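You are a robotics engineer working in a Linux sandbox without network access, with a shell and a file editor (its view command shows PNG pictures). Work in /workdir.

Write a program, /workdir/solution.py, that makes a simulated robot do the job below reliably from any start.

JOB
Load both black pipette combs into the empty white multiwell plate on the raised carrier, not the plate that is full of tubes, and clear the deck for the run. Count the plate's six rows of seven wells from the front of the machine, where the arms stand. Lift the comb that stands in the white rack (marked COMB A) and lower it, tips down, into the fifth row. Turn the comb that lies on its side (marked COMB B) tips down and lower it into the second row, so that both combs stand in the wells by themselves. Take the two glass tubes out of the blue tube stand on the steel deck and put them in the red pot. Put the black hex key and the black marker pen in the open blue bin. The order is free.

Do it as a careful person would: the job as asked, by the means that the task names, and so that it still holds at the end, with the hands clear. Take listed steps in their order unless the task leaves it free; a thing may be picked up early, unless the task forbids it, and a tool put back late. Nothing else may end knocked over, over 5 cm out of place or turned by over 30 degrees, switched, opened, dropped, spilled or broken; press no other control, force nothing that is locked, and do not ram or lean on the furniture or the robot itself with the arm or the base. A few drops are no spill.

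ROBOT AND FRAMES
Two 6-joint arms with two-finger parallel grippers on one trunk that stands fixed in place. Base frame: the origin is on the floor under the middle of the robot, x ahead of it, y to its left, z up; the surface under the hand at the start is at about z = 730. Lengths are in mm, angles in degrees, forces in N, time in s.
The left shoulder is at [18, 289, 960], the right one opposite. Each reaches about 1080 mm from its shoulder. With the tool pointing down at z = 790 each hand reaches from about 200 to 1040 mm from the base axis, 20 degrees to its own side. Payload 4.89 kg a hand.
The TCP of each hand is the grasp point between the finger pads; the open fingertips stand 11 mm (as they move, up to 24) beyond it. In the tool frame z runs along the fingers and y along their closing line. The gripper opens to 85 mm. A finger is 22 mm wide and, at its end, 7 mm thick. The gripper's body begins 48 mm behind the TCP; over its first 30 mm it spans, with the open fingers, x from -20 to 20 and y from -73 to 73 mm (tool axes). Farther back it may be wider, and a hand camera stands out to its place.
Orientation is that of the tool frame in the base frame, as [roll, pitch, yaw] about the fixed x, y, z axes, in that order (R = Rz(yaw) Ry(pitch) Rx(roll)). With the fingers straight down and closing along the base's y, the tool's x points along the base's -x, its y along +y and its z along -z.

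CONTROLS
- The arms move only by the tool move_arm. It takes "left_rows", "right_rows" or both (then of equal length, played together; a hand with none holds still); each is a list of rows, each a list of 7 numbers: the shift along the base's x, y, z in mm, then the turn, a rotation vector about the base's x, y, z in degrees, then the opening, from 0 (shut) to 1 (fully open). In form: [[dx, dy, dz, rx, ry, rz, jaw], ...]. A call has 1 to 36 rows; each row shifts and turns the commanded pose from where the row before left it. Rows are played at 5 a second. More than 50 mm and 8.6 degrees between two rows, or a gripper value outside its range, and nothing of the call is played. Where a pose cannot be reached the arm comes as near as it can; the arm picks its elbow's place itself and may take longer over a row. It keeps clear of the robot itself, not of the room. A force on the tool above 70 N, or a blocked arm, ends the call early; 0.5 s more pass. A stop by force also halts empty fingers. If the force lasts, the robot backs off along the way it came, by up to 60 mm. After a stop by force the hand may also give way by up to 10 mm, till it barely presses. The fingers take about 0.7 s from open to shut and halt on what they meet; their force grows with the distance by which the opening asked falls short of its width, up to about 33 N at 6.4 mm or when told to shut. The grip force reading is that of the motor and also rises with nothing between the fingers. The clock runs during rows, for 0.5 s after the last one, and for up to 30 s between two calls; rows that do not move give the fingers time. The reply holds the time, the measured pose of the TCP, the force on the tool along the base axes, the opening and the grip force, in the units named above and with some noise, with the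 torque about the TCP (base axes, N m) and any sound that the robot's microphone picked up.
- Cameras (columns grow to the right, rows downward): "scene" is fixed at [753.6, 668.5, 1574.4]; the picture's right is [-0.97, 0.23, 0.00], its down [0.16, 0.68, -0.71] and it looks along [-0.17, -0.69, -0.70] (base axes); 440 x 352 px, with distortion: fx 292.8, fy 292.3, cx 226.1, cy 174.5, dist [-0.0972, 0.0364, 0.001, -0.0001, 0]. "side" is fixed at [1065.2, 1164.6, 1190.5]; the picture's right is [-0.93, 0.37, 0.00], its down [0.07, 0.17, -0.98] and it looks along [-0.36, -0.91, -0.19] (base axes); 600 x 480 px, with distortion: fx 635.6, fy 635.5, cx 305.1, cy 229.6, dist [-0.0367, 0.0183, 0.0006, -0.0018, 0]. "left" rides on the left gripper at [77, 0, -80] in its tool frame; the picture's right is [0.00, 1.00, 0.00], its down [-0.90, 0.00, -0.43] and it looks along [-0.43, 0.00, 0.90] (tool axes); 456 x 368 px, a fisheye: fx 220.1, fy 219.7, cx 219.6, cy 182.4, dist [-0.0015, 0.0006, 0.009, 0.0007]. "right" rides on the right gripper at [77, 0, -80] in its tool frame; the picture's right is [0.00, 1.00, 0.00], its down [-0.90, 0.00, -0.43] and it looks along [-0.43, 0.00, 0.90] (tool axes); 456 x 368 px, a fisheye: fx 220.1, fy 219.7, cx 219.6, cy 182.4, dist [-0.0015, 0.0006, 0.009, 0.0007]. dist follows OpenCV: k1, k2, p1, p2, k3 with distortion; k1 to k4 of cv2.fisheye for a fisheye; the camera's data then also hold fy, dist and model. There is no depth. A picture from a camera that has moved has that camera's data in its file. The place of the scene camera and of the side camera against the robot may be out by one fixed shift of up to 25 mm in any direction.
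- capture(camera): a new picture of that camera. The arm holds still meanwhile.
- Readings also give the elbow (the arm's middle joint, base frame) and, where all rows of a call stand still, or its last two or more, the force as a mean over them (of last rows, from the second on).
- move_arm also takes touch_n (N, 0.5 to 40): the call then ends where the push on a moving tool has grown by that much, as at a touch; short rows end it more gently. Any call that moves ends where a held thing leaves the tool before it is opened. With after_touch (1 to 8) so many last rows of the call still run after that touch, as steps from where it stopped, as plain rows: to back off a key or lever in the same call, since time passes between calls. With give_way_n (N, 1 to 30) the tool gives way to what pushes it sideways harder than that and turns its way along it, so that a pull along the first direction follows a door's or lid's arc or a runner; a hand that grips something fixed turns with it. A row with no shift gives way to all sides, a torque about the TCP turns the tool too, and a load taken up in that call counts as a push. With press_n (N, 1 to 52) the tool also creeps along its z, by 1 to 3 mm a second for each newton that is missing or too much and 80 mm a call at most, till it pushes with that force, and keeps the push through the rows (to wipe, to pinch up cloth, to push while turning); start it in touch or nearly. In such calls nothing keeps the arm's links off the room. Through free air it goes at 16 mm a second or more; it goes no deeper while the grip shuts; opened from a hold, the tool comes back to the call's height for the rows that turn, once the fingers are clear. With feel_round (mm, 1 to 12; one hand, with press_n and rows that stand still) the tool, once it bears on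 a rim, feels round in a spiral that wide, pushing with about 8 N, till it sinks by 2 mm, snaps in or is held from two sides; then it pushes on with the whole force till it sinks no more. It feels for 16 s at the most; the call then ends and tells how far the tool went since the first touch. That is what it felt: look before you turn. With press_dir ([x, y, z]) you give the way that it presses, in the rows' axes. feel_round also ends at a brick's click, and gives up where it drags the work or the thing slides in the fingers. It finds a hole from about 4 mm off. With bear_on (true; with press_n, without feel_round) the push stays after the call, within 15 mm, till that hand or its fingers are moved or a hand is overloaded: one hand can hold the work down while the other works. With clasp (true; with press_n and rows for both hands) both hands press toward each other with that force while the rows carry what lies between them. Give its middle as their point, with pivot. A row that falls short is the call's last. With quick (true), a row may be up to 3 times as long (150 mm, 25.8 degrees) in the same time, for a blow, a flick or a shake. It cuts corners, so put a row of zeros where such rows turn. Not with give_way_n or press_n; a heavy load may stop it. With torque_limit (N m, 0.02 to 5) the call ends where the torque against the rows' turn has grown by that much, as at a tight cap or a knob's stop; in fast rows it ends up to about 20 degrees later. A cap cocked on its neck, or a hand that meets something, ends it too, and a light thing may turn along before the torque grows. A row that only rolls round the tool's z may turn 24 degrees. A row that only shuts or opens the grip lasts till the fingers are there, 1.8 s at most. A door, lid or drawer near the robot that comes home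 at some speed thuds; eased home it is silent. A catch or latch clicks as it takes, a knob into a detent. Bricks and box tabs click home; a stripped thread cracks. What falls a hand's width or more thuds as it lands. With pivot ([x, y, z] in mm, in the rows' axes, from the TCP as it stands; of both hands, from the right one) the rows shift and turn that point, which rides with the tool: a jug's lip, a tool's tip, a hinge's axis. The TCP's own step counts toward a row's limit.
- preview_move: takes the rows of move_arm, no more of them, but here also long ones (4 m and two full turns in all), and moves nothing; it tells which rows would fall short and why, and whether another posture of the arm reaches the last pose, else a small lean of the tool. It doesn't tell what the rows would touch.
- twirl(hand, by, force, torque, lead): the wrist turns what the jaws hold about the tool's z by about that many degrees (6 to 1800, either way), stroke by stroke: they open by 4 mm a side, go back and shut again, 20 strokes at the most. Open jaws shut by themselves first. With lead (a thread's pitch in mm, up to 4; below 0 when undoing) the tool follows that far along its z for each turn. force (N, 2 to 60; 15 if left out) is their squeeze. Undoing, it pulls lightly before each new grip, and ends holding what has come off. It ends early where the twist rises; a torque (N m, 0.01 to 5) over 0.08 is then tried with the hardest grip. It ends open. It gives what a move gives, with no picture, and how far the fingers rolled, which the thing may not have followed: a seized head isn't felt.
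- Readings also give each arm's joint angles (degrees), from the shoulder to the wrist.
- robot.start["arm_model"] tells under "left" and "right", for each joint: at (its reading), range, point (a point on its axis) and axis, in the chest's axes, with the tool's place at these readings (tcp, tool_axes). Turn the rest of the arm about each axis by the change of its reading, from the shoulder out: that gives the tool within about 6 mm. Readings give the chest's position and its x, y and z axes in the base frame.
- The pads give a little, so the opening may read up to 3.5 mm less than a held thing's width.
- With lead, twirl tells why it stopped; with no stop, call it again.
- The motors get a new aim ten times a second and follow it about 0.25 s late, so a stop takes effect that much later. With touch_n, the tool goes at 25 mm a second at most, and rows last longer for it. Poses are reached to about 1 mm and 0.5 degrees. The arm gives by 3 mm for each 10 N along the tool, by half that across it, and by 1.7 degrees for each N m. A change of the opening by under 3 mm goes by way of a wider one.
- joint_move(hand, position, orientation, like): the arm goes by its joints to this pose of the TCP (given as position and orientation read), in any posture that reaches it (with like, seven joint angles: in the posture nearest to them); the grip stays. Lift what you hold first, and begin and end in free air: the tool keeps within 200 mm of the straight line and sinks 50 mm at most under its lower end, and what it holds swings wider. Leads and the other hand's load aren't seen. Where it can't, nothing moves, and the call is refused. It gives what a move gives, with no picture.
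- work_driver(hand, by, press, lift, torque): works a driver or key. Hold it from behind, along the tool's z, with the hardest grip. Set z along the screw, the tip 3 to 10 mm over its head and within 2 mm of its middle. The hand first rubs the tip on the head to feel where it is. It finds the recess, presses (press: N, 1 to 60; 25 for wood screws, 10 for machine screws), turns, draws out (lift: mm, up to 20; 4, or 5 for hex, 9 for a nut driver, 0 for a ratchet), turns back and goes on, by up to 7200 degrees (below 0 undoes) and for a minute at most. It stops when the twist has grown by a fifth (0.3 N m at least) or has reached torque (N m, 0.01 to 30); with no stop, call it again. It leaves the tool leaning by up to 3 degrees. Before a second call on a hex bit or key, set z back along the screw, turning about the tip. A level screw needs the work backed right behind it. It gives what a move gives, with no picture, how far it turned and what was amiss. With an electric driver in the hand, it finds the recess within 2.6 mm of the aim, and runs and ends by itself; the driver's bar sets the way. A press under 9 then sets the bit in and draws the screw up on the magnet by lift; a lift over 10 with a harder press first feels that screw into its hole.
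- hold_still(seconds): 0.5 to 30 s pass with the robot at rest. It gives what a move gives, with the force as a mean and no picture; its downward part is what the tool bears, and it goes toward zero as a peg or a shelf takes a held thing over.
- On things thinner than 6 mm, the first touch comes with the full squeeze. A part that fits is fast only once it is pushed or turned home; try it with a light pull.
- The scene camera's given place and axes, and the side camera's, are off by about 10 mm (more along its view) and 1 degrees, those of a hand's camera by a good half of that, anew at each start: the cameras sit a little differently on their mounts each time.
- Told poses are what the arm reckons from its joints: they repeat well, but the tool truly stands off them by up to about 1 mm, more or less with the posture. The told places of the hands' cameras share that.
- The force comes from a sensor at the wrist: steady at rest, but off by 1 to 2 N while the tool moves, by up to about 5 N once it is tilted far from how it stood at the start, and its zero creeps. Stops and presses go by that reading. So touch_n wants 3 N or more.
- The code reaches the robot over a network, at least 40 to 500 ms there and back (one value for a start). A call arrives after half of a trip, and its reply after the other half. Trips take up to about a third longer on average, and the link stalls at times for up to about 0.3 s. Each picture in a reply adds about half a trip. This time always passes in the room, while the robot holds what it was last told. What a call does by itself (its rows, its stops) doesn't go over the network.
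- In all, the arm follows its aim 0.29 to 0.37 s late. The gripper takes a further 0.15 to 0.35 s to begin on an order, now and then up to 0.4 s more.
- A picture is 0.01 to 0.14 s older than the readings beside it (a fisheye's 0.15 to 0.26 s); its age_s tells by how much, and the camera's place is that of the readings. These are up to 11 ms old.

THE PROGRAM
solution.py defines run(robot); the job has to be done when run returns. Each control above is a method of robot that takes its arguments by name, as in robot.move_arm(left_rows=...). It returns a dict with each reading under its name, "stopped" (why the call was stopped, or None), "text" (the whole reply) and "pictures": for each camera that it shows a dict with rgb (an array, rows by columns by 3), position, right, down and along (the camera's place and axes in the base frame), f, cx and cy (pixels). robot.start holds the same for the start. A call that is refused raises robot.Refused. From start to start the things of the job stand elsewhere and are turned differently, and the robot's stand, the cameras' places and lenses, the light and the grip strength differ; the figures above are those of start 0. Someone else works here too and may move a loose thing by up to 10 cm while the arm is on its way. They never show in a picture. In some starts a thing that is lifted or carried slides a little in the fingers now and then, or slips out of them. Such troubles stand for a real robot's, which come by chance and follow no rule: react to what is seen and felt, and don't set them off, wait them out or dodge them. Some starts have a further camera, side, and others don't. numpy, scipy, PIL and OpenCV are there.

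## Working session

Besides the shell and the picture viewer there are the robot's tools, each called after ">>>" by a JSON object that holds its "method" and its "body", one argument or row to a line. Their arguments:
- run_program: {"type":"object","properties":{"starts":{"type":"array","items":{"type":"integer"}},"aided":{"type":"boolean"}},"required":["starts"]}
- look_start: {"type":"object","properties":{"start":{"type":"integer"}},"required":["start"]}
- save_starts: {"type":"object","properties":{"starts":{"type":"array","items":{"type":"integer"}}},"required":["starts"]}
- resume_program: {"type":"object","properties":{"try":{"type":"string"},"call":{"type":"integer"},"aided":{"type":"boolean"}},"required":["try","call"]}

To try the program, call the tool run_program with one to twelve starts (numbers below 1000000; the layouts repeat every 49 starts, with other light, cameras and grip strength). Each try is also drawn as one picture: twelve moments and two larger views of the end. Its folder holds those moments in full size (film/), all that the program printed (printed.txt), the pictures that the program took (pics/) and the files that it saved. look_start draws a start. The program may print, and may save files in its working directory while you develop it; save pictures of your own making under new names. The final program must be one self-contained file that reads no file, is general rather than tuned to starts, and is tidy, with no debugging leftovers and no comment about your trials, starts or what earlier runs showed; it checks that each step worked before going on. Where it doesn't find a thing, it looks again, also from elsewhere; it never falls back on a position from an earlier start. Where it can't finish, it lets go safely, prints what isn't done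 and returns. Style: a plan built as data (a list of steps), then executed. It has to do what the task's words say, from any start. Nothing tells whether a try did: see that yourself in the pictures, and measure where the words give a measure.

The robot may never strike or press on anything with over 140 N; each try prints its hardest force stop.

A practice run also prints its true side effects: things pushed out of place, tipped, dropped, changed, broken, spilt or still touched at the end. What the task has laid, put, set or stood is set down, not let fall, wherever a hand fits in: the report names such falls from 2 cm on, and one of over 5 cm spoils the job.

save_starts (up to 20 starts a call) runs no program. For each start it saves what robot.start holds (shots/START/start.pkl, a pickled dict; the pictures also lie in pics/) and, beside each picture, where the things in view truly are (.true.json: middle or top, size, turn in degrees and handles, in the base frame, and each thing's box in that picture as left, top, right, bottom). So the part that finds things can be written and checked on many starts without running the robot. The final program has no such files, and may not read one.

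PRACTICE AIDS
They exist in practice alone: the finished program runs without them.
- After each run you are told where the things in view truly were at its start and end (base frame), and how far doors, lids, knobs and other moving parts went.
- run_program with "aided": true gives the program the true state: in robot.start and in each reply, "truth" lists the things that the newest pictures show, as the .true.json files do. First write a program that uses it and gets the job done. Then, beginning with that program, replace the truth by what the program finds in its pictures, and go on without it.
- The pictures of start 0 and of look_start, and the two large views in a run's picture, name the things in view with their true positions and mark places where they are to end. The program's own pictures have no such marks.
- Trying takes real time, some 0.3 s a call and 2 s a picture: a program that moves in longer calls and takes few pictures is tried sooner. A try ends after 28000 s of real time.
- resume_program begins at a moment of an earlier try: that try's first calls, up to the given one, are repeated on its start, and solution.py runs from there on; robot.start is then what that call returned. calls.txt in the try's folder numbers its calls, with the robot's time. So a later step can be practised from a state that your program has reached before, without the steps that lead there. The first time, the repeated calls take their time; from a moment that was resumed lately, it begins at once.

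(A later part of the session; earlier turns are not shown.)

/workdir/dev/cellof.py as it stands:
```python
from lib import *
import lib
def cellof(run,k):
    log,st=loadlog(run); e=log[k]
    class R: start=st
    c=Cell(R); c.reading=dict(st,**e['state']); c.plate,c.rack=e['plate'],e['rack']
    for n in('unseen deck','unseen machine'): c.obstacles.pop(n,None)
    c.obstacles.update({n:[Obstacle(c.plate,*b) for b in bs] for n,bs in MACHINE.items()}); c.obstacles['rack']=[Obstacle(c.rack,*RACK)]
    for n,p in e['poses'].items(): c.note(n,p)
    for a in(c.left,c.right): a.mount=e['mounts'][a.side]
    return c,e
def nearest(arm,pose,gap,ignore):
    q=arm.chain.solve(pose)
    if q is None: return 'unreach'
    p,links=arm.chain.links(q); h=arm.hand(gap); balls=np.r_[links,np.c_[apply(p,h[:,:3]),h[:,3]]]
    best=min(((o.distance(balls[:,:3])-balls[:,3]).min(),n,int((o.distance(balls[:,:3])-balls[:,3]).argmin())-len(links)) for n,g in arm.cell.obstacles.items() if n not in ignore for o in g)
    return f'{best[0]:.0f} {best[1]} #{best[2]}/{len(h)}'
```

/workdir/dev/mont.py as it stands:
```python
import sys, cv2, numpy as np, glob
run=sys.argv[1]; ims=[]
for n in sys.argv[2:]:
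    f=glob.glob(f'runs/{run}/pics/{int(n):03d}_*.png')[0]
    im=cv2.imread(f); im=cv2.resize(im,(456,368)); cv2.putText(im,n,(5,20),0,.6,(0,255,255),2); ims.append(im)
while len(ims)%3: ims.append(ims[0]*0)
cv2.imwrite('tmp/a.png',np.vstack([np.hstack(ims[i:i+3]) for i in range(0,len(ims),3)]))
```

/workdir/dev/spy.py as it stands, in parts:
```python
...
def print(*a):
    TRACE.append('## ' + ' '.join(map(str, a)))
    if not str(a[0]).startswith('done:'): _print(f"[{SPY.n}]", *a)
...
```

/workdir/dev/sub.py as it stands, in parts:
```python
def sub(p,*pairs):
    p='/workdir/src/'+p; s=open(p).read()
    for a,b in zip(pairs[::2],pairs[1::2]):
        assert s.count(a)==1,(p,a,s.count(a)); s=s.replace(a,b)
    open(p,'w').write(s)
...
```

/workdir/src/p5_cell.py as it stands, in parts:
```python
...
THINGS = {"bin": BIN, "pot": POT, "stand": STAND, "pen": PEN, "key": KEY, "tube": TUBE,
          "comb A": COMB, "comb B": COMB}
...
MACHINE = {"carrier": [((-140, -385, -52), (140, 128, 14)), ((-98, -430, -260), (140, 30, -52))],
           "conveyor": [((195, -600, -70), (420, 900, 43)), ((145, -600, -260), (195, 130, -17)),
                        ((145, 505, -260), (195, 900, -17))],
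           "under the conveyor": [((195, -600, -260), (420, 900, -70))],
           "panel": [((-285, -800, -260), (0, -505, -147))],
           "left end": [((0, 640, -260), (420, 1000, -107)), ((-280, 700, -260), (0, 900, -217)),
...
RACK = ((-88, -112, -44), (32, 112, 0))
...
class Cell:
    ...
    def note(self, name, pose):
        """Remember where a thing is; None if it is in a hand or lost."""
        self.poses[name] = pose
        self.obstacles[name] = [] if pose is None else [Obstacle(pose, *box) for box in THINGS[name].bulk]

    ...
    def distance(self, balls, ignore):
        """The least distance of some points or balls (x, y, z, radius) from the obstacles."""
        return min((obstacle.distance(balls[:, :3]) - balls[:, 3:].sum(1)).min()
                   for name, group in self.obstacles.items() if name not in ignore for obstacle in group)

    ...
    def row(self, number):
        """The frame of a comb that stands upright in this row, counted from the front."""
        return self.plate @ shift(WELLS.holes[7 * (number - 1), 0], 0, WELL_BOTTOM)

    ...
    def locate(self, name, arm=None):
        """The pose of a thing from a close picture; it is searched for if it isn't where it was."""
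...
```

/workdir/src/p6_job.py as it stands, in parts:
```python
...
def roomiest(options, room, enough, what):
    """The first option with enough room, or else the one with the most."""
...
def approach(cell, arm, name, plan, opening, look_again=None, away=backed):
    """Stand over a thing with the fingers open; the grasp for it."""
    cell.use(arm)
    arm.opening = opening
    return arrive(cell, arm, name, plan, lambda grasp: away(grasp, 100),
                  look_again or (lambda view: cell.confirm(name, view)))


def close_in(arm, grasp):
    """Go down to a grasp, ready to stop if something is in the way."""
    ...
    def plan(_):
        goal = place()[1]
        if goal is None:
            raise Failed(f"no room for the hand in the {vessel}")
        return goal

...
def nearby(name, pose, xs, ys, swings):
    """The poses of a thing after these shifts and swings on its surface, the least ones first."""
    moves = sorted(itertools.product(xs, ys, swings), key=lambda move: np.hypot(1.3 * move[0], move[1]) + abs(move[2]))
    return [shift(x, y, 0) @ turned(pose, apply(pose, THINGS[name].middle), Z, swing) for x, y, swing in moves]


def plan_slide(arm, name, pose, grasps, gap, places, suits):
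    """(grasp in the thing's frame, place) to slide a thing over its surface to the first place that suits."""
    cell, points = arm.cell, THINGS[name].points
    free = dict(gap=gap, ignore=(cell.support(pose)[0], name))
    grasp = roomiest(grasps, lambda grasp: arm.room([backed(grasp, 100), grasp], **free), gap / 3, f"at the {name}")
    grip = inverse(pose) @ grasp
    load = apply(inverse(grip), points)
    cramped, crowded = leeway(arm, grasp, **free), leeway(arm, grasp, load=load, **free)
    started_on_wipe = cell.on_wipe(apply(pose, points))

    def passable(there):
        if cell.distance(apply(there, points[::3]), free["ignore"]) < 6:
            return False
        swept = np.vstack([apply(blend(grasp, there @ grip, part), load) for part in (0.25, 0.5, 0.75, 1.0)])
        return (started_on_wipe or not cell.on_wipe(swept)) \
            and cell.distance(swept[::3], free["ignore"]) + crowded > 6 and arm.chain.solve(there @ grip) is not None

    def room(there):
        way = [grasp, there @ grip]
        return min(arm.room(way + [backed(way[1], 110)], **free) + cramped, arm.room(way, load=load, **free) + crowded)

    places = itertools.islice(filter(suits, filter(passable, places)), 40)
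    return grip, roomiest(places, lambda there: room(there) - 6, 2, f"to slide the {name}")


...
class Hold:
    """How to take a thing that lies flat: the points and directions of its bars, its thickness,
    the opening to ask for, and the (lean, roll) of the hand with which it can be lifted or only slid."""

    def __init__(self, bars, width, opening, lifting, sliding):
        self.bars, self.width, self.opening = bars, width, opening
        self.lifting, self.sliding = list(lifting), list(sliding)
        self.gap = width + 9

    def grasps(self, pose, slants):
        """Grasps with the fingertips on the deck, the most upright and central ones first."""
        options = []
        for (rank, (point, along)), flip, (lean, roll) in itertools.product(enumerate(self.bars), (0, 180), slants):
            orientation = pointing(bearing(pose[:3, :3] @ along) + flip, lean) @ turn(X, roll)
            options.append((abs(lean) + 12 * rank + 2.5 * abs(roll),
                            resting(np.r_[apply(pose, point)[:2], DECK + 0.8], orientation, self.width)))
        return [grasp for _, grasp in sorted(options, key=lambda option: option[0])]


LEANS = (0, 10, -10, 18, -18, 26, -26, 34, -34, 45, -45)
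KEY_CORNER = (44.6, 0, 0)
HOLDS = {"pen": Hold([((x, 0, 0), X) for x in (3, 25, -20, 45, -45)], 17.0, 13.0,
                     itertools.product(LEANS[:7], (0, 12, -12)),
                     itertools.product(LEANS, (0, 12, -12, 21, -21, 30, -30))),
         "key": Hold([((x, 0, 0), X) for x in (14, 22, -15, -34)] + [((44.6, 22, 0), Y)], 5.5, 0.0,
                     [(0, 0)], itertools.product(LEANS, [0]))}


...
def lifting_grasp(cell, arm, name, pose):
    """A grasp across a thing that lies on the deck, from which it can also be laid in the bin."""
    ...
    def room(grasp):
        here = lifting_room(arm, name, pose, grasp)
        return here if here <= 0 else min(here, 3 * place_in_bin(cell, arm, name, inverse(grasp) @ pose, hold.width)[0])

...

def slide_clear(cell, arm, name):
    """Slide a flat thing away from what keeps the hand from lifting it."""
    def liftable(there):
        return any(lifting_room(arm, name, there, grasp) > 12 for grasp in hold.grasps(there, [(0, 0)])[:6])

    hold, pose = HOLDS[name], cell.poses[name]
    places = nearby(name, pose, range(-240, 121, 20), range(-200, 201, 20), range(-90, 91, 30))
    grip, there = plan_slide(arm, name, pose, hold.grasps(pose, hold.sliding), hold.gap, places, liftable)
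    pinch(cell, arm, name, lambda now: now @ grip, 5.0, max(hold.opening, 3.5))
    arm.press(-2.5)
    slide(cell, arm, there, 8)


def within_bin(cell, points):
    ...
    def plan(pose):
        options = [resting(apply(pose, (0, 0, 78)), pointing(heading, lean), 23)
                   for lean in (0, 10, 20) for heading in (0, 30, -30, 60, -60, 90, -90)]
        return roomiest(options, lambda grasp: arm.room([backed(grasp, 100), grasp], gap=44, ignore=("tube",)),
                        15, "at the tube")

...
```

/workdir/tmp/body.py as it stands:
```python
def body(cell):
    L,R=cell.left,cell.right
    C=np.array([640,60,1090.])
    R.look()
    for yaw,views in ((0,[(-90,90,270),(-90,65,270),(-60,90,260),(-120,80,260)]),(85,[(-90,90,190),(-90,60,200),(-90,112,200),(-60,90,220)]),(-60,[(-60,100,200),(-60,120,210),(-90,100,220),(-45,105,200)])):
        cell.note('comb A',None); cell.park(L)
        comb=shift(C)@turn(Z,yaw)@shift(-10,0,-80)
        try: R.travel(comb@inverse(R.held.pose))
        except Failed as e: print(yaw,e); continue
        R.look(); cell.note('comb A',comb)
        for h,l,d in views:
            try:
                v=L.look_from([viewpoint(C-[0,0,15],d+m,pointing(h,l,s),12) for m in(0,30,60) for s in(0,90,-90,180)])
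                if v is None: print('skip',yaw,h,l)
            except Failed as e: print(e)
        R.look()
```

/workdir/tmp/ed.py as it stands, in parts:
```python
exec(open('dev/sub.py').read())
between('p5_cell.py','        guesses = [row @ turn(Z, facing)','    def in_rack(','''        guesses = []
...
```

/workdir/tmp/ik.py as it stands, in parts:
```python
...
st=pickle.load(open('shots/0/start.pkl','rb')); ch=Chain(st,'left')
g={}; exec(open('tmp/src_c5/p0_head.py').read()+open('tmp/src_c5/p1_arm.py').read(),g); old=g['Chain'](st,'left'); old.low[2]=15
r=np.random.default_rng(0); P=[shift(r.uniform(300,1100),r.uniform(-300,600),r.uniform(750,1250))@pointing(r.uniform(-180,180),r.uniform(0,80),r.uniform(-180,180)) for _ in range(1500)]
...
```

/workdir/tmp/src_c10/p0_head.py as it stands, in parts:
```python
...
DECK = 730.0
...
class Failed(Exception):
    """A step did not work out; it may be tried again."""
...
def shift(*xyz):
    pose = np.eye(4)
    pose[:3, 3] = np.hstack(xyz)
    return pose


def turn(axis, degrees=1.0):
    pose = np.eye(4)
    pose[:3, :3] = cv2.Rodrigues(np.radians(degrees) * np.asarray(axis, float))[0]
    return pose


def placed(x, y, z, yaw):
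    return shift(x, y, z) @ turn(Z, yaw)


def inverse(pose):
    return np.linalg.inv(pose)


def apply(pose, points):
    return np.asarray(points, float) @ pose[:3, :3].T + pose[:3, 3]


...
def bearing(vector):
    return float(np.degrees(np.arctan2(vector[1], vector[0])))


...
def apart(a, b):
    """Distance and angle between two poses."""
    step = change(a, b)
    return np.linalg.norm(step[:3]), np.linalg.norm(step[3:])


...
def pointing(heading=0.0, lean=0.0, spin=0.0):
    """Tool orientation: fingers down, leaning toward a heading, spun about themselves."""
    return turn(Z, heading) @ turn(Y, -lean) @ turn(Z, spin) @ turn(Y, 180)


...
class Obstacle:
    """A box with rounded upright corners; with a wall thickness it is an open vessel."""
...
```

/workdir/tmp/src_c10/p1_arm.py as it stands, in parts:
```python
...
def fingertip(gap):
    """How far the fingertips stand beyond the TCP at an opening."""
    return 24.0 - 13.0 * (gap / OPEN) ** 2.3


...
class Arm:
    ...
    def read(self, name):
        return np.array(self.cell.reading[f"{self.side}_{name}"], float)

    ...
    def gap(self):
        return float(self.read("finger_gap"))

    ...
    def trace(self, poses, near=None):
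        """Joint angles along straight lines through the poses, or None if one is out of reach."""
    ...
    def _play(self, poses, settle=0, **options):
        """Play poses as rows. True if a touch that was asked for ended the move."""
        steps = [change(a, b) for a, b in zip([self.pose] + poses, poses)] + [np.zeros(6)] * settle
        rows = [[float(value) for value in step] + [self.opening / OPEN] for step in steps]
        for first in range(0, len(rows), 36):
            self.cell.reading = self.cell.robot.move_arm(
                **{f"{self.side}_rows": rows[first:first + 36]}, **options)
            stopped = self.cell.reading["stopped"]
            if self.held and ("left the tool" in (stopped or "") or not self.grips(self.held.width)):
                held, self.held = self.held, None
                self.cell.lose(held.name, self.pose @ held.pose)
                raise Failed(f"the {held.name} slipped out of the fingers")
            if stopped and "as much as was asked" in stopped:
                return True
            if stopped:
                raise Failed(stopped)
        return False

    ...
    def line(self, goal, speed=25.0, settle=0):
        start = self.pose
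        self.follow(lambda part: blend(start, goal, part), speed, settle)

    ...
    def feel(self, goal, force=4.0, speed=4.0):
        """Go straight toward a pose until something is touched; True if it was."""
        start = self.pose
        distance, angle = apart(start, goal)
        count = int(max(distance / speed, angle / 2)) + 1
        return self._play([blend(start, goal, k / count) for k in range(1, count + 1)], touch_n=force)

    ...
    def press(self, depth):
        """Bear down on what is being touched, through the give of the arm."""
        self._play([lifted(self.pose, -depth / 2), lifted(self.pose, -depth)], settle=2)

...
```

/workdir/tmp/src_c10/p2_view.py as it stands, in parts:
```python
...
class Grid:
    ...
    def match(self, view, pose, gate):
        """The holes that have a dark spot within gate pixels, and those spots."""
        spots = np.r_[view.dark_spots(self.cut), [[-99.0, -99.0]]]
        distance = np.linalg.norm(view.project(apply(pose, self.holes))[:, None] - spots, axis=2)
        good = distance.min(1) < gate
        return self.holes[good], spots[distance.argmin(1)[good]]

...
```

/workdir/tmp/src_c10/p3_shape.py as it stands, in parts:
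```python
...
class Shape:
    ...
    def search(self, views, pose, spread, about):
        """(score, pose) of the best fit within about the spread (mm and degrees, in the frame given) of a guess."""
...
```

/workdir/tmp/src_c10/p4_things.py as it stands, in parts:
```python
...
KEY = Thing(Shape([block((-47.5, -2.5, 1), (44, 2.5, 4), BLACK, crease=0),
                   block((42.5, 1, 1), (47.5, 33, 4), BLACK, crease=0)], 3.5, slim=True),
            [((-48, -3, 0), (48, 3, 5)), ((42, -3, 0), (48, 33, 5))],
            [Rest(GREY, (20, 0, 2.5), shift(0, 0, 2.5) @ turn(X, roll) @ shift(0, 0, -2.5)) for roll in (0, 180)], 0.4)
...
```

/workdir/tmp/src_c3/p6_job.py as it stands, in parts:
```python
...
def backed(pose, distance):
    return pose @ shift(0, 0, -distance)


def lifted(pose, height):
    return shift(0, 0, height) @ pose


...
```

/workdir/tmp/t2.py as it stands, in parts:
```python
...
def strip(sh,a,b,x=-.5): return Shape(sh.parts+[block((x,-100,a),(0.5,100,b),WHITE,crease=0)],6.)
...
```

```bash
cd /workdir && for r in 042_start296 042_start302 042_start303 043_start309 043_start310 043_start311 043_start314 043_start315 043_start316 043_start305; do echo "== $r"; awk '$1>=88 && $1<=165{d=$2-p; if(substr($4,1,1)=="c") printf "[%d] ",$1; else printf "%.1f ",d} {p=$2}' runs/$r/calls.txt; echo; ls runs/$r/pics | grep png | awk -F_ '$1>105 && $1<205' | sed 's/.png//; s/_right//; s/_left/l/' | tr '\n' ' '; echo; done
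```

```text
== 042_start296
1.8 2.3 2.8 [91] 3.6 [93] 4.2 [95] 2.0 2.9 1.6 2.6 1.6 6.1 2.0 1.8 1.6 2.7 2.8 1.6 2.3 8.2 2.2 [111] 3.2 2.6 6.1 [115] 5.5 [117] 3.1 2.6 1.9 [121] 2.1 2.8 3.0 1.6 1.7 2.4 2.6 8.0 1.3 2.2 [132] 3.0 2.2 2.5 1.8 2.8 6.1 [139] 5.1 [141] 2.4 3.0 1.9 3.6 [146] 5.2 6.2 2.1 [150] 4.9 [152] 4.8 6.1 2.0 2.0 3.1 [158] 7.3 7.7 [161] 6.7 [163] 2.8 2.8 
108 116 119 121 139 144 146 151 163 171 173 179 184 186 193 196l 198l 
== 042_start302
2.3 2.4 [90] 4.3 [92] 8.6 1.9 [95] 1.9 2.7 1.5 3.1 1.5 1.9 1.5 2.3 2.2 2.3 8.9 [107] 1.9 2.7 2.6 1.5 1.8 1.4 4.1 [115] 6.0 1.9 [118] 1.9 2.7 2.4 1.5 1.7 1.5 2.7 2.7 2.7 2.7 2.7 2.7 1.6 2.3 2.5 3.7 2.1 [136] 4.6 1.5 2.1 2.9 1.5 2.7 3.9 [144] 5.2 [146] 3.6 [148] 2.0 2.7 2.7 1.5 1.7 2.3 4.7 [156] 4.5 2.2 2.0 1.7 2.7 5.0 [163] 4.1 [165] 
107 114 117 120 134 143 146 167 175 178 180 189 196 199 204 
== 042_start303
2.0 2.6 3.9 [91] 4.9 [93] 5.6 2.3 [96] 2.3 3.0 1.8 1.8 2.7 1.8 2.2 2.8 2.6 2.2 [107] 7.3 [109] 2.2 3.1 2.7 1.8 6.5 2.2 2.3 1.8 3.0 3.0 1.8 2.4 4.9 2.4 [124] 4.9 2.6 2.7 2.1 3.0 4.2 [131] 5.3 [133] 5.2 [135] 2.4 3.3 1.8 2.7 1.8 2.7 2.4 4.6 [144] 4.9 2.4 2.3 2.0 3.0 4.3 [151] 5.2 [153] 2.7 3.1 1.8 2.2 3.8 [159] 6.0 6.5 2.4 [163] 4.5 [165] 
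110 117 119 122 135 137 154 162 164 166 176 184 187 193 198 200 
== 043_start309
2.5 2.5 [90] 4.4 [92] 5.6 [94] 2.0 2.9 2.7 1.6 2.3 2.7 4.9 [102] 7.2 [104] 2.1 2.9 2.4 1.7 2.2 1.7 2.9 2.8 1.7 2.3 1.2 4.5 [117] 5.0 [119] 5.6 [121] 2.1 2.9 1.6 2.6 1.6 2.3 1.7 2.8 2.9 1.7 2.4 6.2 [134] 4.7 2.7 2.2 [138] 5.5 [140] 7.5 [142] 2.2 2.8 2.4 1.7 2.2 2.3 8.1 [150] 4.7 2.3 2.3 1.8 2.9 2.2 [157] 4.7 [159] 2.4 2.8 2.1 3.7 [164] 10.0 
108 115 118 120 129 132 146 148 151 165 170 172 174 183 191 193 199 202 204 
== 043_start310
3.3 1.7 2.4 3.3 [92] 3.0 [94] 4.8 [96] 1.9 2.7 2.8 1.5 2.2 1.5 2.9 3.0 1.5 2.4 2.5 4.2 3.4 [110] 4.9 [112] 3.3 [114] 1.9 2.7 2.6 1.6 2.1 1.5 3.0 2.9 1.6 2.3 3.6 6.8 6.5 [128] 8.0 7.1 [131] 4.8 [133] 1.9 2.9 2.7 1.6 1.9 1.6 3.7 2.2 2.3 8.0 [144] 1.9 2.8 2.7 1.5 6.2 1.9 2.0 1.5 3.0 2.9 1.6 2.3 3.9 [158] 4.6 1.6 2.1 2.6 1.8 2.7 6.4 
108 116 118 120 136 139 141 157l 160 163 175 190 199 201 204 
== 043_start311
5.2 3.4 2.0 2.5 2.7 [93] 5.4 [95] 5.7 [97] 2.2 3.0 3.0 1.7 2.6 2.3 2.5 2.7 4.6 [107] 9.2 2.2 [110] 2.2 2.9 3.0 1.7 2.1 1.8 2.7 2.3 2.6 3.0 [121] 2.1 3.0 3.0 1.7 6.3 2.4 2.3 1.7 3.0 2.9 1.8 2.5 1.0 2.0 3.6 [137] 4.9 [139] 3.8 [141] 4.0 [143] 3.9 [145] 4.0 [147] 3.8 [149] 5.4 [151] 4.6 [153] 2.3 2.9 1.7 2.8 1.7 2.3 2.6 8.0 [162] 4.9 2.5 2.7 
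111 118 120 122 134 137 150 167 170 172 174 176 178 180 183 185 195 202 
== 043_start314
2.5 2.6 [90] 4.4 [92] 4.5 [94] 4.6 [96] 6.4 2.2 [99] 2.3 2.9 2.5 1.7 2.2 1.7 2.3 2.4 2.6 4.5 [110] 2.2 2.9 2.8 1.7 2.0 1.7 3.0 2.9 1.8 2.5 8.9 1.4 2.3 [124] 2.1 5.5 [127] 4.9 [129] 6.0 [131] 2.2 3.1 1.7 2.6 1.8 1.9 1.8 2.3 2.4 2.5 7.6 [143] 2.2 2.9 2.8 1.7 6.4 2.4 1.9 1.7 3.2 3.2 1.8 2.8 5.1 [157] 5.5 [159] 5.2 [161] 6.2 [163] 4.5 1.9 
109 116 119 121 123 127 139 155 158 160 163 176 191 194 196 198 
== 043_start315
3.4 1.7 2.4 3.3 [92] 3.4 [94] 4.4 [96] 2.1 2.8 2.6 1.7 2.3 1.7 2.8 2.9 1.7 2.3 3.5 [108] 5.4 [110] 4.1 [112] 2.1 2.9 2.4 1.7 2.0 1.7 2.9 2.9 1.6 2.5 2.7 6.3 [125] 4.9 2.3 2.6 1.8 2.9 2.8 [132] 4.6 [134] 5.5 [136] 2.1 3.0 1.7 2.4 1.7 2.0 2.5 2.7 4.1 [146] 4.8 2.3 1.8 2.1 2.9 2.8 [153] 4.7 [155] 2.6 2.9 2.1 3.7 [160] 5.1 6.0 2.3 [164] 4.6 
111 118 120 122 136 138 140 155 163 165 167 178 186 188 194 198 200 
== 043_start316
3.1 1.9 2.3 2.3 [92] 5.8 [94] 4.1 [96] 4.6 [98] 3.3 1.7 2.7 2.7 1.5 1.9 2.5 3.3 [107] 6.7 [109] 1.8 2.7 3.0 1.5 1.6 1.5 2.1 2.2 2.3 4.5 [120] 1.9 2.7 2.4 1.5 1.7 1.5 2.7 2.7 1.5 2.1 7.5 [132] 4.5 2.1 2.1 1.7 2.7 6.0 [139] 5.6 [141] 5.8 [143] 1.9 2.7 1.5 2.4 1.5 1.9 2.3 6.2 [152] 2.7 [154] 4.5 2.1 1.9 1.7 2.6 6.0 [161] 4.5 [163] 2.1 2.9 
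108 115 118 120 122 132 135 147 161 169 171 173 183 185 193 195 203 
== 043_start305
1.8 4.7 3.4 1.8 2.3 2.6 [94] 4.6 [96] 4.1 2.0 [99] 2.0 2.8 1.6 2.7 1.6 1.8 1.5 3.0 3.0 1.6 2.4 3.9 [112] 4.6 2.2 2.7 1.7 2.8 2.5 [119] 4.4 [121] 5.1 [123] 2.0 2.8 2.7 1.5 2.8 2.2 5.0 [131] 4.6 2.2 1.8 1.8 2.8 2.6 [138] 4.6 [140] 2.3 3.0 1.6 1.9 3.6 [146] 5.0 6.0 2.2 [150] 4.5 [152] 4.3 6.1 2.0 2.0 2.8 [158] 7.0 8.1 [161] 6.7 [163] 3.2 2.9 
109 117 120 123 138 146 148 150 159 167 169 176 180 183 189 193l 195l 
```

```bash
cd /workdir && cat dev/key.py | head -70; sed -n 30,90p dev/spy.py
```

```text
"""python3 dev/key.py body.py RUN... : aided build for experiments on the key, with the cell taken from the logs"""
import sys,pickle,glob,numpy as np
def plain(x):
    if isinstance(x,np.ndarray): return x.tolist()
    if isinstance(x,dict): return {k:plain(v) for k,v in x.items()}
    if isinstance(x,(list,tuple)): return [plain(v) for v in x]
    if isinstance(x,np.generic): return x.item()
    return x
SS=[]
for run in sys.argv[2:]:
    d=pickle.load(open(f'/workdir/runs/{run}/log.pkl','rb')); e=[e for e in d['log'] if 'discard' in e['tag']][0]
    SS.append(plain(dict(at=d['start']['right_position'],**{k:e[k] for k in('poses','plate','rack','mounts')})))
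src=''.join(open(f).read() for f in sorted(glob.glob('/workdir/src/p[0-9]_*.py')))
src+=f'''
_SS={SS!r}
def run(robot):
    A=np.array
    _S=min(_SS,key=lambda s:np.linalg.norm(A(s['at'])-robot.start['right_position']))
    cell=Cell(robot)
    cell.plate,cell.rack=A(_S['plate']),A(_S['rack'])
    for k in('unseen deck','unseen machine'): cell.obstacles.pop(k,None)
    cell.obstacles.update({{n:[Obstacle(cell.plate,*b) for b in bs] for n,bs in MACHINE.items()}}); cell.obstacles['rack']=[Obstacle(cell.rack,*RACK)]
    for n,p in _S['poses'].items(): cell.note(n,None if p is None else A(p))
    for a in(cell.left,cell.right): a.mount=A(_S['mounts'][a.side])
    body(cell)
'''+open(sys.argv[1]).read()+open('/workdir/dev/spy.py').read()
open('/workdir/solution.py','w').write(src)
    def capture(s, camera):
        s.n += 1
        o = s.r.capture(camera=camera)
        s.truth = o.get('truth')
        c = s.cell
        LOG.append(dict(cam=camera, pic=o['pictures'][camera], state={k: v for k, v in s.last.items() if k not in ('pictures', 'arm_model', 'truth')},
                        truth=o.get('truth'), tag=_where(), call=s.n, poses=dict(c.poses), plate=c.plate, rack=c.rack,
                        mounts=dict(left=c.left.mount, right=c.right.mount), held={a.side: (a.held.name, a.held.pose.copy()) for a in (c.left, c.right) if a.held}))
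        TRACE.append(f"{s.n} PIC{len(LOG)-1} {camera} {_where()}")
        return o
_TRUE = {'comb A': 'pipette comb', 'comb B': 'pipette comb', 'tube': 'glass tube', 'pot': 'reject pot', 'bin': 'parts bin', 'pen': 'marker pen', 'key': 'hex key'}
_MID = {'comb A': (10, 0, 80.5), 'comb B': (10, 0, 80.5), 'tube': (0, 0, 46), 'pot': (0, 0, 43), 'bin': (0, 0, 62.5), 'pen': (0, 0, 9), 'key': (0, 15.5, 2.5)}
def _err(name, pose):
    T = [t for t in (SPY.truth or []) if t['name'] == _TRUE.get(name)]
    if not T or pose is None: return ''
    c = apply(pose, _MID[name]); t = min(T, key=lambda t: np.linalg.norm(c - t['centre']))
    s = f" ERR{_r(c - t['centre'])} tyaw{t['yaw']} tilt{t['tilt']}/{angle_between(pose[:3,2],Z):.1f}"
    if name.startswith('comb'): s += f" dyaw{(bearing(pose[:3,1])-t['yaw']+90)%180-90:.1f} H{_r(apply(pose,(HANDLE_X,0,140))-t['handles'][0])}"
    return s
def _wrap(owner, name, show):
    plain = owner[name] if isinstance(owner, dict) else getattr(owner, name)
    def spied(*a, **k):
        t = _time.process_time(); out = plain(*a, **k)
        if name == 'standing' and 'in_rack' in _where(): return out
        TRACE.append(f"      {name}: {show(out, *a)} cpu{_time.process_time()-t:.1f}"); return out
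    if isinstance(owner, dict): owner[name] = spied
    else: setattr(owner, name, spied)
_name = lambda th: [n for n in THINGS if THINGS[n] is th][0]
_wrap(Cell, 'note', lambda o, c, n, p: f"{n} {None if p is None else _p(p)}{_err(n, p)}")
_wrap(Thing, 'spot', lambda o, th, *a: f"{_name(th)} {o[0]:.2f}")
_wrap(Cell, 'standing', lambda o, c, n, *a: f"{n} {o[0]:.2f} {_p(o[1])}{_err(n, o[1])}")
_wrap(Grid, 'calibrate', lambda o, *a: f"{_p(o[0])} {_r(o[1],2)}")
_wrap(globals(), 'fit_tube', lambda o, *a: f"{o[0]:.2f}{_err('tube', o[1])}")
_wrap(globals(), 'measure_held_comb', lambda o, a, *r: f"{_p(a.pose @ a.held.pose)}{_err(a.held.name, a.pose @ a.held.pose)}")
_wrap(globals(), 'one_more_in_pot', lambda o, c, a: f"{o} {c.glass_in_pot:.3f}")
_wrap(globals(), 'lying_tubes', lambda o, *a: ' '.join(f"{s:.2f}{_r(apply(p, TUBE.middle),0)}" for s, p in o[:3]))
_wrap(Cell, 'in_rack', lambda o, c, n, *a: f"{n} {o[0]:.2f} {_p(o[1])}{_err(n, o[1])}")
_wrap(Cell, 'across_rack', lambda o, c, n, *a: f"{n} {o[0]:.2f} {_p(o[1])}{_err(n, o[1])}")
_wrap(Cell, 'accept', lambda o, c, n, sc, *a: f'{n} {sc:.2f} {o}')
_score = Shape.score
def _scored(sh, views, pose):
    v = _score(sh, views, pose)
    if False: TRACE.append(f"        score {v:.2f}")
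    return v
Shape.score = _scored
_print = print
def print(*a):
    TRACE.append('## ' + ' '.join(map(str, a)))
    if not str(a[0]).startswith('done:'): _print(f"[{SPY.n}]", *a)
_init = Cell.__init__
def _cellinit(c, robot): _init(c, robot); robot.cell = c
Cell.__init__ = _cellinit
_run = run
def run(robot):
    global SPY
    SPY = Spy(robot)
    try: _run(SPY)
    except Exception: _print(_tb.format_exc()[-900:])
    finally:
        pickle.dump(dict(log=LOG, start={k: v for k, v in robot.start.items()}), open('log.pkl', 'wb'))
        open('trace.txt', 'w').write('\n'.join(TRACE) + '\n')
```

```bash
cd /workdir && python3 - <<'EOF'
import glob,re
for f in sorted(glob.glob('runs/039*/trace.txt')+glob.glob('runs/04[01]*/trace.txt')):
    out=[]; key=False
    for l in open(f):
        if 'done: second tube' in l: key=True
        if 'done: hex key' in l or 'marker pen' in l: key=False
        if not key: continue
        m=re.match(r'(\d+) t(\d+) (\w) (\S+) n(\d+) -> \[(.*?)\] F\[(.*?)\].*gap(\S+) g(\S+)(.*)',l)
        if m:
            w=m[4]; z=float(m[6].split(',')[2]); fz=m[7].split(',')[2].strip(); row=re.search(r'row (\d+)',m[10])
            if 'slide' in w: continue
            if 'take/grip' in w: out.append(f'| T z{z-750:.1f} F{fz} {m[8]} g{float(m[9]):.0f}')
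            elif 'seat_key' in w and 'press' not in w: out.append(f'r{m[8]}')
            elif 'seat_key/press' in w: out.append(f'p(z{z-750:.1f},F{fz},{m[8]})')
            elif 'carry' in w: out.append(f'L{m[8]}'+(f'!{row[1]}/{m[5]}' if row else ''))
            elif 'bring' in w: out.append(f'B{m[8]}'+(f'!{row[1]}/{m[5]}' if row else ''))
            elif w.endswith('lay_in_bin'): out.append(f'E{m[8]}'+(f'!{row[1]}/{m[5]}' if row else ''))
        elif '##' in l and 'done' not in l: out.append('<'+l.split(': ')[-1].strip()[4:18]+'>')
    print(f[14:17],' '.join(out)[:420])
EOF
```

```text
225 | T z3.9 F5.5 5.9 g22 p(z3.8,F17.9,5.9) r5.9 r5.3 p(z3.9,F6.7,5.3) L5.3
226 | T z4.0 F5.1 6.4 g28 p(z4.0,F19.3,6.4) r5.6 r5.6 p(z4.2,F4.6,5.6) L5.6 <key slipped ou>
227 | T z3.8 F6.1 6.4 g21 p(z3.8,F18.6,6.4) r6.4 r5.6 p(z4.0,F7.5,5.6) L5.6
228 | T z4.4 F5.3 6.5 g40 p(z4.3,F17.5,6.5) r5.7 r5.7 p(z4.4,F4.6,5.7) L5.7
229 | T z4.1 F6.6 6.4 g42 p(z4.1,F21.9,6.4) r5.6 r5.6 p(z4.1,F6.8,5.6) L5.6
230 | T z4.1 F4.6 6.5 g8 p(z4.1,F15.4,6.5) r5.6 r5.6 p(z4.2,F4.9,5.6) L5.6
231 <fingers missed> | T z4.0 F4.6 5.9 g39 p(z4.0,F15.9,5.9) r5.1 r5.1 p(z4.1,F3.5,5.1) L5.1
232 | T z3.9 F6.3 6.0 g24 p(z3.9,F19.6,6.0) r5.6 r5.6 r5.6 r5.6 r5.6 r5.6 p(z4.0,F5.3,5.6) L5.6 <key slipped ou>
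233 | T z4.8 F5.5 6.1 g4 p(z4.8,F18.1,6.1) r6.1 r6.1 r6.1 r6.1 r6.1 r6.1 p(z4.9,F6.4,6.1) L6.1 <key slipped ou> | T z4.9 F4.6 6.1 g34 p(z4.9,F16.8,6.1) r5.1 r5.1 p(z5.0,F7.2,5.1) L5.1 <key slipped ou> | T z4.8 F5.1 6.5 g34 p(z4.7,F17.7,6.5) r5.5 r5.5 p(z5.2,F7.0,5.5) L5.5
234 | T z4.4 F6.8 6.5 g37 p(z4.3,F16.2,6.5) r5.7 r5.7 p(z4.6,F6.7,5.7) L5.7
235 <oom for the ha> <oom for the ha> <oom for the ha> <oom for the ha> <oom for the ha> <oom for the ha> <oom for the ha> <oom for the ha> | T z6.4 F11.5 16.8 g18 L16.8 B16.8 B16.8 E16.8
236 | T z5.0 F6.0 6.4 g6 | T z5.1 F0.0 14.7 g0 | T z5.1 F-0.2 6.4 g26 p(z5.0,F20.6,6.4) r6.4 r5.5 p(z5.0,F8.8,5.5) L5.5 B5.5 B5.5 E5.5
237 | T z4.3 F4.9 6.4 g25 p(z4.2,F17.8,6.4) r5.6 r5.6 p(z4.1,F4.7,5.6) L0.0!8/8 <key slipped ou> | T z4.1 F4.3 6.4 g40 p(z4.1,F17.4,6.4) r5.6 r5.6 p(z4.0,F4.9,5.6) L5.6 B5.6 B5.6 E5.6
238 | T z4.2 F5.2 6.0 g26 p(z4.1,F17.6,6.0) r5.2 r5.2 p(z4.1,F5.3,5.2) L5.2 B5.2 E5.2
239 <of reach of th> | T z4.4 F4.8 6.5 g25 p(z4.3,F16.5,6.5) r6.5 r5.5 p(z4.6,F4.4,5.5) L5.5 B5.5 B5.5 E5.5
240 | T z4.0 F5.3 6.4 g40 p(z3.9,F16.4,6.4) r5.6 r5.6 p(z4.5,F6.4,5.6) L5.6 B5.6 E5.6
206 | T z3.3 F4.3 0.0 g25 <fingers missed> | T z3.9 F5.3 6.5 g30 p(z3.9,F17.1,6.5) r6.5 r5.6 p(z4.3,F5.1,5.6) L5.6 B5.6 E5.6
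210 | T z4.3 F5.4 6.4 g19 p(z4.3,F16.9,6.4) r6.4 r5.6 p(z4.4,F5.2,5.6) L5.6 B5.6 E5.6
235 <fingers missed> <held thing lef> <fingers missed> <held thing lef> <key slipped ou> <held thing lef> | T z4.3 F5.7 5.9 g39 p(z4.3,F18.5,5.9) r5.9 r5.3 p(z4.2,F4.9,5.3) L0.0!7/7 <key slipped ou> | T z5.5 F4.9 5.9 g39 p(z5.3,F17.0,5.9) r0.0 <key slipped ou> <key is nowhere> | T z5.6 F11.6 16.5 g14 L16.5 B16.5 B16.5 E16.5
241 | T z4.5 F5.7 6.1 g19 p(z4.4,F18.4,6.1) r5.3 r5.3 p(z4.3,F4.1,5.3) L5.3 B5.3 B5.3 E0.0 <key slipped ou> <held thing lef>
242 | T z4.1 F4.6 6.1 g34 p(z4.1,F15.9,6.1) r6.1 r5.1 p(z4.1,F3.6,5.1) L5.1 B5.1 E5.1
243 | T z3.4 F5.2 6.4 g35 p(z3.3,F17.7,6.4) r5.6 r5.6 p(z3.7,F7.2,5.6) L5.6 B5.6 B5.6 E5.6
244 | T z3.6 F5.4 6.0 g40 p(z3.7,F16.8,5.3) r5.3 r5.3 p(z3.9,F5.4,5.3) L5.3 B5.3 E5.3
```

```bash
cd /workdir && python3 dev/mont.py 043_start311 120 122 134 137 150 167 && cp tmp/a.png tmp/c.png && python3 dev/mont.py 043_start310 120 136 139 141 157 160 && python3 -c "
import cv2,numpy as np
cv2.imwrite('tmp/a.png',np.vstack([cv2.imread('tmp/c.png'),cv2.imread('tmp/a.png')]))"
```

```text
(no output)
```

View /workdir/tmp/a.png

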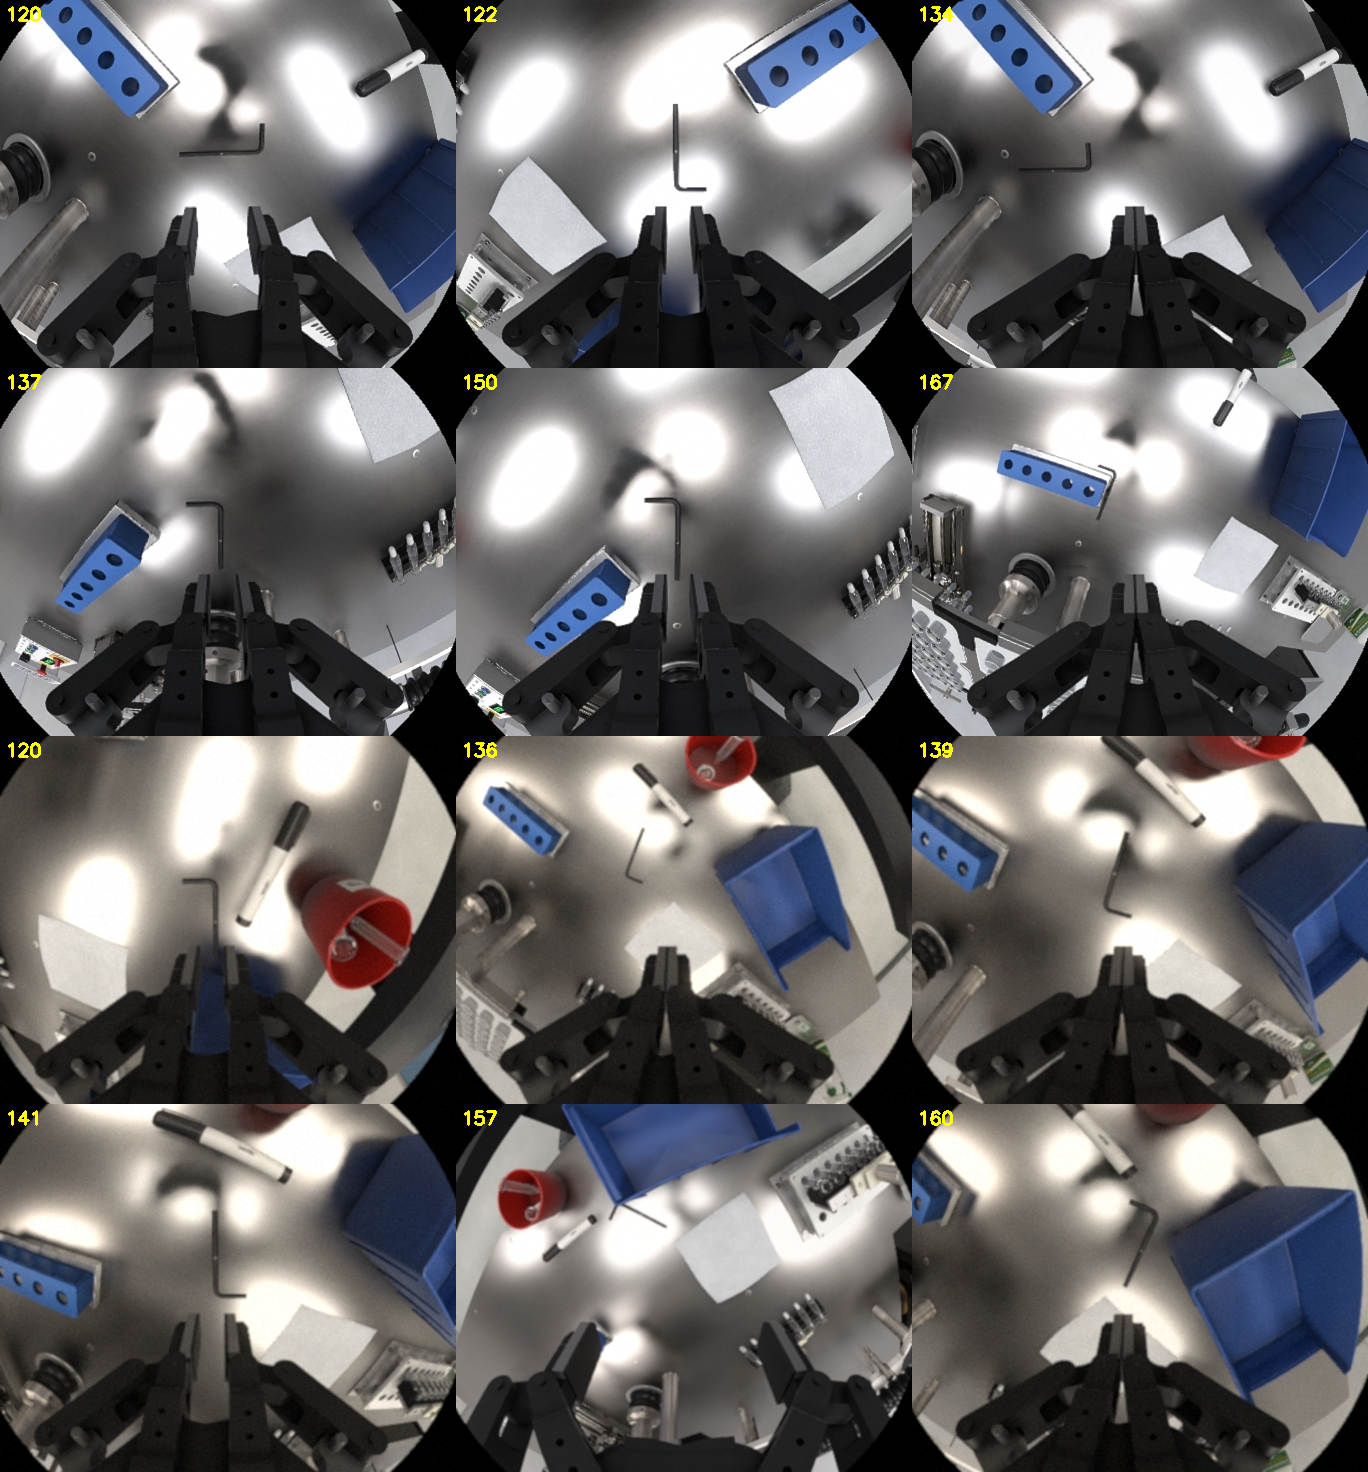

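```bash
cd /workdir && rm -rf tmp/src_v2 && cp -r src tmp/src_v2 && python3 - <<'EOF'
exec(open('dev/sub.py').read())
sub('p1_arm.py',
'''            if stopped and "as much as was asked" in stopped:
                return True
''',
'''            if stopped and "left the tool" in stopped:          # a thing that was only touched, or is lost already
                reached = min(range(len(poses)), key=lambda k: sum(apart(self.pose, poses[k])), default=0)
                return self._play(poses[reached:], settle, **options)
            if stopped and "as much as was asked" in stopped:
                return True
''')
sub('p6_job.py',
'''    grasp = roomiest(grasps, lambda grasp: arm.room([backed(grasp, 100), grasp], **free), gap / 3, f"at the {name}")
''',
'''    grasp = roomiest(grasps, lambda grasp: arm.room([backed(grasp, 100), grasp], **free),
                     max(gap / 3, 4.5), f"at the {name}")
''',
'''    """How to take a thing that lies flat: the points and directions of its bars, its thickness,
    the opening to ask for, and the (lean, roll) of the hand with which it can be lifted or only slid."""

    def __init__(self, bars, width, opening, lifting, sliding):
        self.bars, self.width, self.opening = bars, width, opening
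''',
'''    """How to take a thing that lies flat: the points and directions of its bars and of their ends, its thickness,
    the opening to ask for, and the (lean, roll) of the hand with which it can be lifted or only slid."""

    def __init__(self, bars, ends, width, opening, lifting, sliding):
        self.bars, self.ends, self.width, self.opening = bars, ends, width, opening
''',
'''        return [grasp for _, grasp in sorted(options, key=lambda option: option[0])]

''',
'''        return [grasp for _, grasp in sorted(options, key=lambda option: option[0])]

    def touches(self, pose):
        """Tool poses with the lower edge of the shut fingertips on top of the thing, the most upright ones first."""
        for lean, (point, along), flip in itertools.product((2, -2, 12, -12, 24, -24, 36, -36, 48, -48),
                                                            self.bars + self.ends, (0, 180)):
            orientation = pointing(bearing(pose[:3, :3] @ along) + flip, lean)
            yield (shift(apply(pose, point)[:2], DECK + self.width) @ orientation
                   @ shift(9 * np.sign(orientation[2, 0]), 0, -fingertip(0)))

''',
'''for x in (3, 25, -20, 45, -45)], 17.0, 13.0,
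''',
'''for x in (3, 25, -20, 45, -45)], [((x, 0, 0), X) for x in (62, -62)], 17.0, 13.0,
''',
'''+ [((44.6, 22, 0), Y)], 5.5, 0.0,
''',
'''+ [((44.6, 22, 0), Y)],
                     [(KEY_CORNER, X), (KEY_CORNER, Y), ((-44, 0, 0), X), ((44.6, 30, 0), Y)], 5.5, 0.0,
''',
'''def slide_clear(cell, arm, name):
''',
'''def drag_clear(cell, arm, name):
    """Draw a flat thing into the open under the tips of the shut fingers."""
    def in_the_open(there):
        return cell.distance(apply(there, THINGS[name].points), ("deck", name)) > 45

    pose, steps = cell.poses[name], range(-120, 121, 20)
    grip, there = plan_slide(arm, name, pose, HOLDS[name].touches(pose), 0,
                             nearby(name, pose, steps, steps, [0]), in_the_open)
    touch = approach(cell, arm, name, lambda now: now @ grip, 0)
    close_in(arm, lifted(touch, 6))
    if not arm.feel(lifted(touch, -4), 4.0, 1.0):
        raise Failed(f"the fingertips missed the {name}")
    arm.press(3.0)
    arm.line(shift((there - pose)[:3, 3]) @ arm.pose, 6)
    cell.note(name, there)
    arm.line(backed(arm.pose, 110), 20)
    cell.locate(name, arm)


def slide_clear(cell, arm, name):
''',
'''    grip, there = plan_slide(arm, name, pose, hold.grasps(pose, hold.sliding), hold.gap, places, liftable)
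''',
'''    try:
        grip, there = plan_slide(arm, name, pose, hold.grasps(pose, hold.sliding), hold.gap, places, liftable)
    except Failed:
        drag_clear(cell, arm, name)
        return
''')
EOF
cat > dev/drag.py <<'EOF'
from cellof import *
c,e=cellof('039_start225',30)
print({k:(None if p is None else (p[:2,3].round().tolist(),round(bearing(p[:3,0])))) for k,p in c.poses.items()},c.plate[:3,3])
d=np.r_[np.array([881,-183])-c.plate[:2,3],0]
c.plate=shift(d)@c.plate; c.rack=shift(d)@c.rack
c.obstacles.update({n:[Obstacle(c.plate,*b) for b in bs] for n,bs in MACHINE.items()}); c.obstacles['rack']=[Obstacle(c.rack,*RACK)]
for n in('comb A','comb B'):
    if c.poses.get(n) is not None: c.note(n,shift(d)@c.poses[n])
c.note('tube',None); c.note('stand',placed(650,-309,730,0)); c.note('pot',placed(377,-520,730,0)); c.note('bin',placed(433,151,730,8)); c.note('pen',placed(396,-86,730,-5))
lib.approach=lambda cell,arm,name,plan,o,*a,**k:(_ for _ in ()).throw(StopIteration) if False else stop(plan(cell.poses[name]))
class Stop(Exception): pass
def stop(g): raise Stop(f'touch {g[:3,3].round()} z{g[:3,2].round(2)} room {c.right.room([backed(g,100),g],gap=0,ignore=("deck","key")):.1f}')
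ps=lib.plan_slide
def spy(*a):
    out=ps(*a); print('   there',apply(out[1],KEY.middle).round(),'gap',a[4]); return out
lib.plan_slide=spy
cases=[placed(657,-210.5,730,180),placed(645,-209,730,0)@shift(0,0,2.5)@turn(X,180)@shift(0,0,-2.5),placed(621,-255,730,90)@shift(0,0,2.5)@turn(X,180)@shift(0,0,-2.5),placed(680,-300,730,-90),placed(433,71,730,188),placed(760,-200,730,30)]
for p in cases:
    c.note('key',p); t=time.time()
    try:
        try: lifting_grasp(c,c.right,'key',p); print('liftable')
        except Failed: slide_clear(c,c.right,'key')
    except (Stop,Failed) as x: print(apply(p,KEY.middle).round(),type(x).__name__,x,round(time.time()-t))
EOF
cd dev && timeout 400 python3 drag.py
```

```text
{'comb A': ([583.0, 340.0], 0), 'comb B': ([783.0, 79.0], 91), 'bin': ([410.0, 201.0], -90), 'pot': ([401.0, -381.0], 0), 'stand': ([599.0, -309.0], 0), 'pen': ([455.0, -152.0], -124), 'key': ([527.0, -7.0], 97), 'tube': None} [ 830.59 -182.9   987.65]
   there [ 617. -166.  732.] gap 0
[ 657. -226.  732.] Stop touch [ 604. -210.  760.] z[-0.03  0.   -1.  ] room 6.3 1
   there [ 605. -164.  732.] gap 14.5
[ 645. -224.  732.] Stop touch [ 598. -209.  757.] z[ 0.56  0.   -0.83] room 6.4 1
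   there [ 576. -215.  732.] gap 0
[ 636. -255.  732.] Stop touch [ 621. -199.  758.] z[-0.   -0.74 -0.67] room 0.0 4
[ 695. -300.  732.] Failed no room for the hand to slide the key 3
[435.  56. 732.] Failed no room for the hand to slide the key 12
   there [632. -47. 732.] gap 14.5
[ 752. -187.  732.] Stop touch [ 721. -222.  757.] z[ 0.38  0.22 -0.9 ] room 2.8 19
```

```bash
cd /workdir/dev && sed -e '/^cases=/,$d' drag.py > drag2.py && cat >> drag2.py <<'EOF'
arm=c.right
for p in (placed(433,71,730,188),placed(680,-300,730,-90)):
    c.note('key',p); free=dict(gap=0,ignore=('deck','key'))
    print('dist',c.distance(apply(p,KEY.points),('deck','key')))
    g=roomiest(HOLDS['key'].touches(p),lambda g:arm.room([backed(g,100),g],**free),4.5,'x')
    grip=inverse(p)@g; load=apply(inverse(grip),KEY.points)
    print(g[:3,3],g[:3,2],arm.room([backed(g,100),g],**free),arm.room([g],**free),arm.room([g],load=load,**free),nearest(arm,g,0,('deck','key')))
    for dx,dy in((0,-60),(20,-80),(0,160),(-20,160),(0,-160),(20,180)):
        th=shift(dx,dy,0)@p; way=[g,th@grip]
        print(dx,dy,round(c.distance(apply(th,KEY.points),('deck','key'))),round(arm.room(way+[backed(way[1],110)],**free),1),round(arm.room(way,load=load,**free),1),nearest(arm,way[1],0,('deck','key')))
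EOF
timeout 200 python3 drag2.py
```

```text
{'comb A': ([583.0, 340.0], 0), 'comb B': ([783.0, 79.0], 91), 'bin': ([410.0, 201.0], -90), 'pot': ([401.0, -381.0], 0), 'stand': ([599.0, -309.0], 0), 'pen': ([455.0, -152.0], -124), 'key': ([527.0, -7.0], 97), 'tube': None} [ 830.59 -182.9   987.65]
dist 0.22144549932560942
[392.48  38.86 760.85] [-0.03  0.21 -0.98] 8.337076864085994 8.337518437236234 0.2326676359231694 8 bin #588/589
0 -60 48 -7.7 -7.7 3 bin #588/589
20 -80 30 -7.4 -7.4 23 bin #588/589
0 160 -4 -35.6 -35.6 -3 bin #584/589
-20 160 -3 -36.4 -36.4 -6 bin #584/589
0 -160 -5 -8.0 -8.0 9 pen #517/589
20 180 -1 -34.2 -34.2 -20 bin #584/589
dist 2.0
[ 708.46 -344.6   761.09] [ 0.41  0.   -0.91] 6.9852157478653 6.985108165554325 1.999825747276356 7 stand #245/589
0 -60 2 7.0 2.0 7 stand #329/589
20 -80 22 5.7 2.0 19 stand #588/589
0 160 24 7.0 2.0 7 stand #245/589
-20 160 24 -3.9 -5.0 -1 stand #486/589
0 -160 6 7.0 2.0 40 carrier #586/589
20 180 49 6.0 2.0 21 carrier #586/589
```

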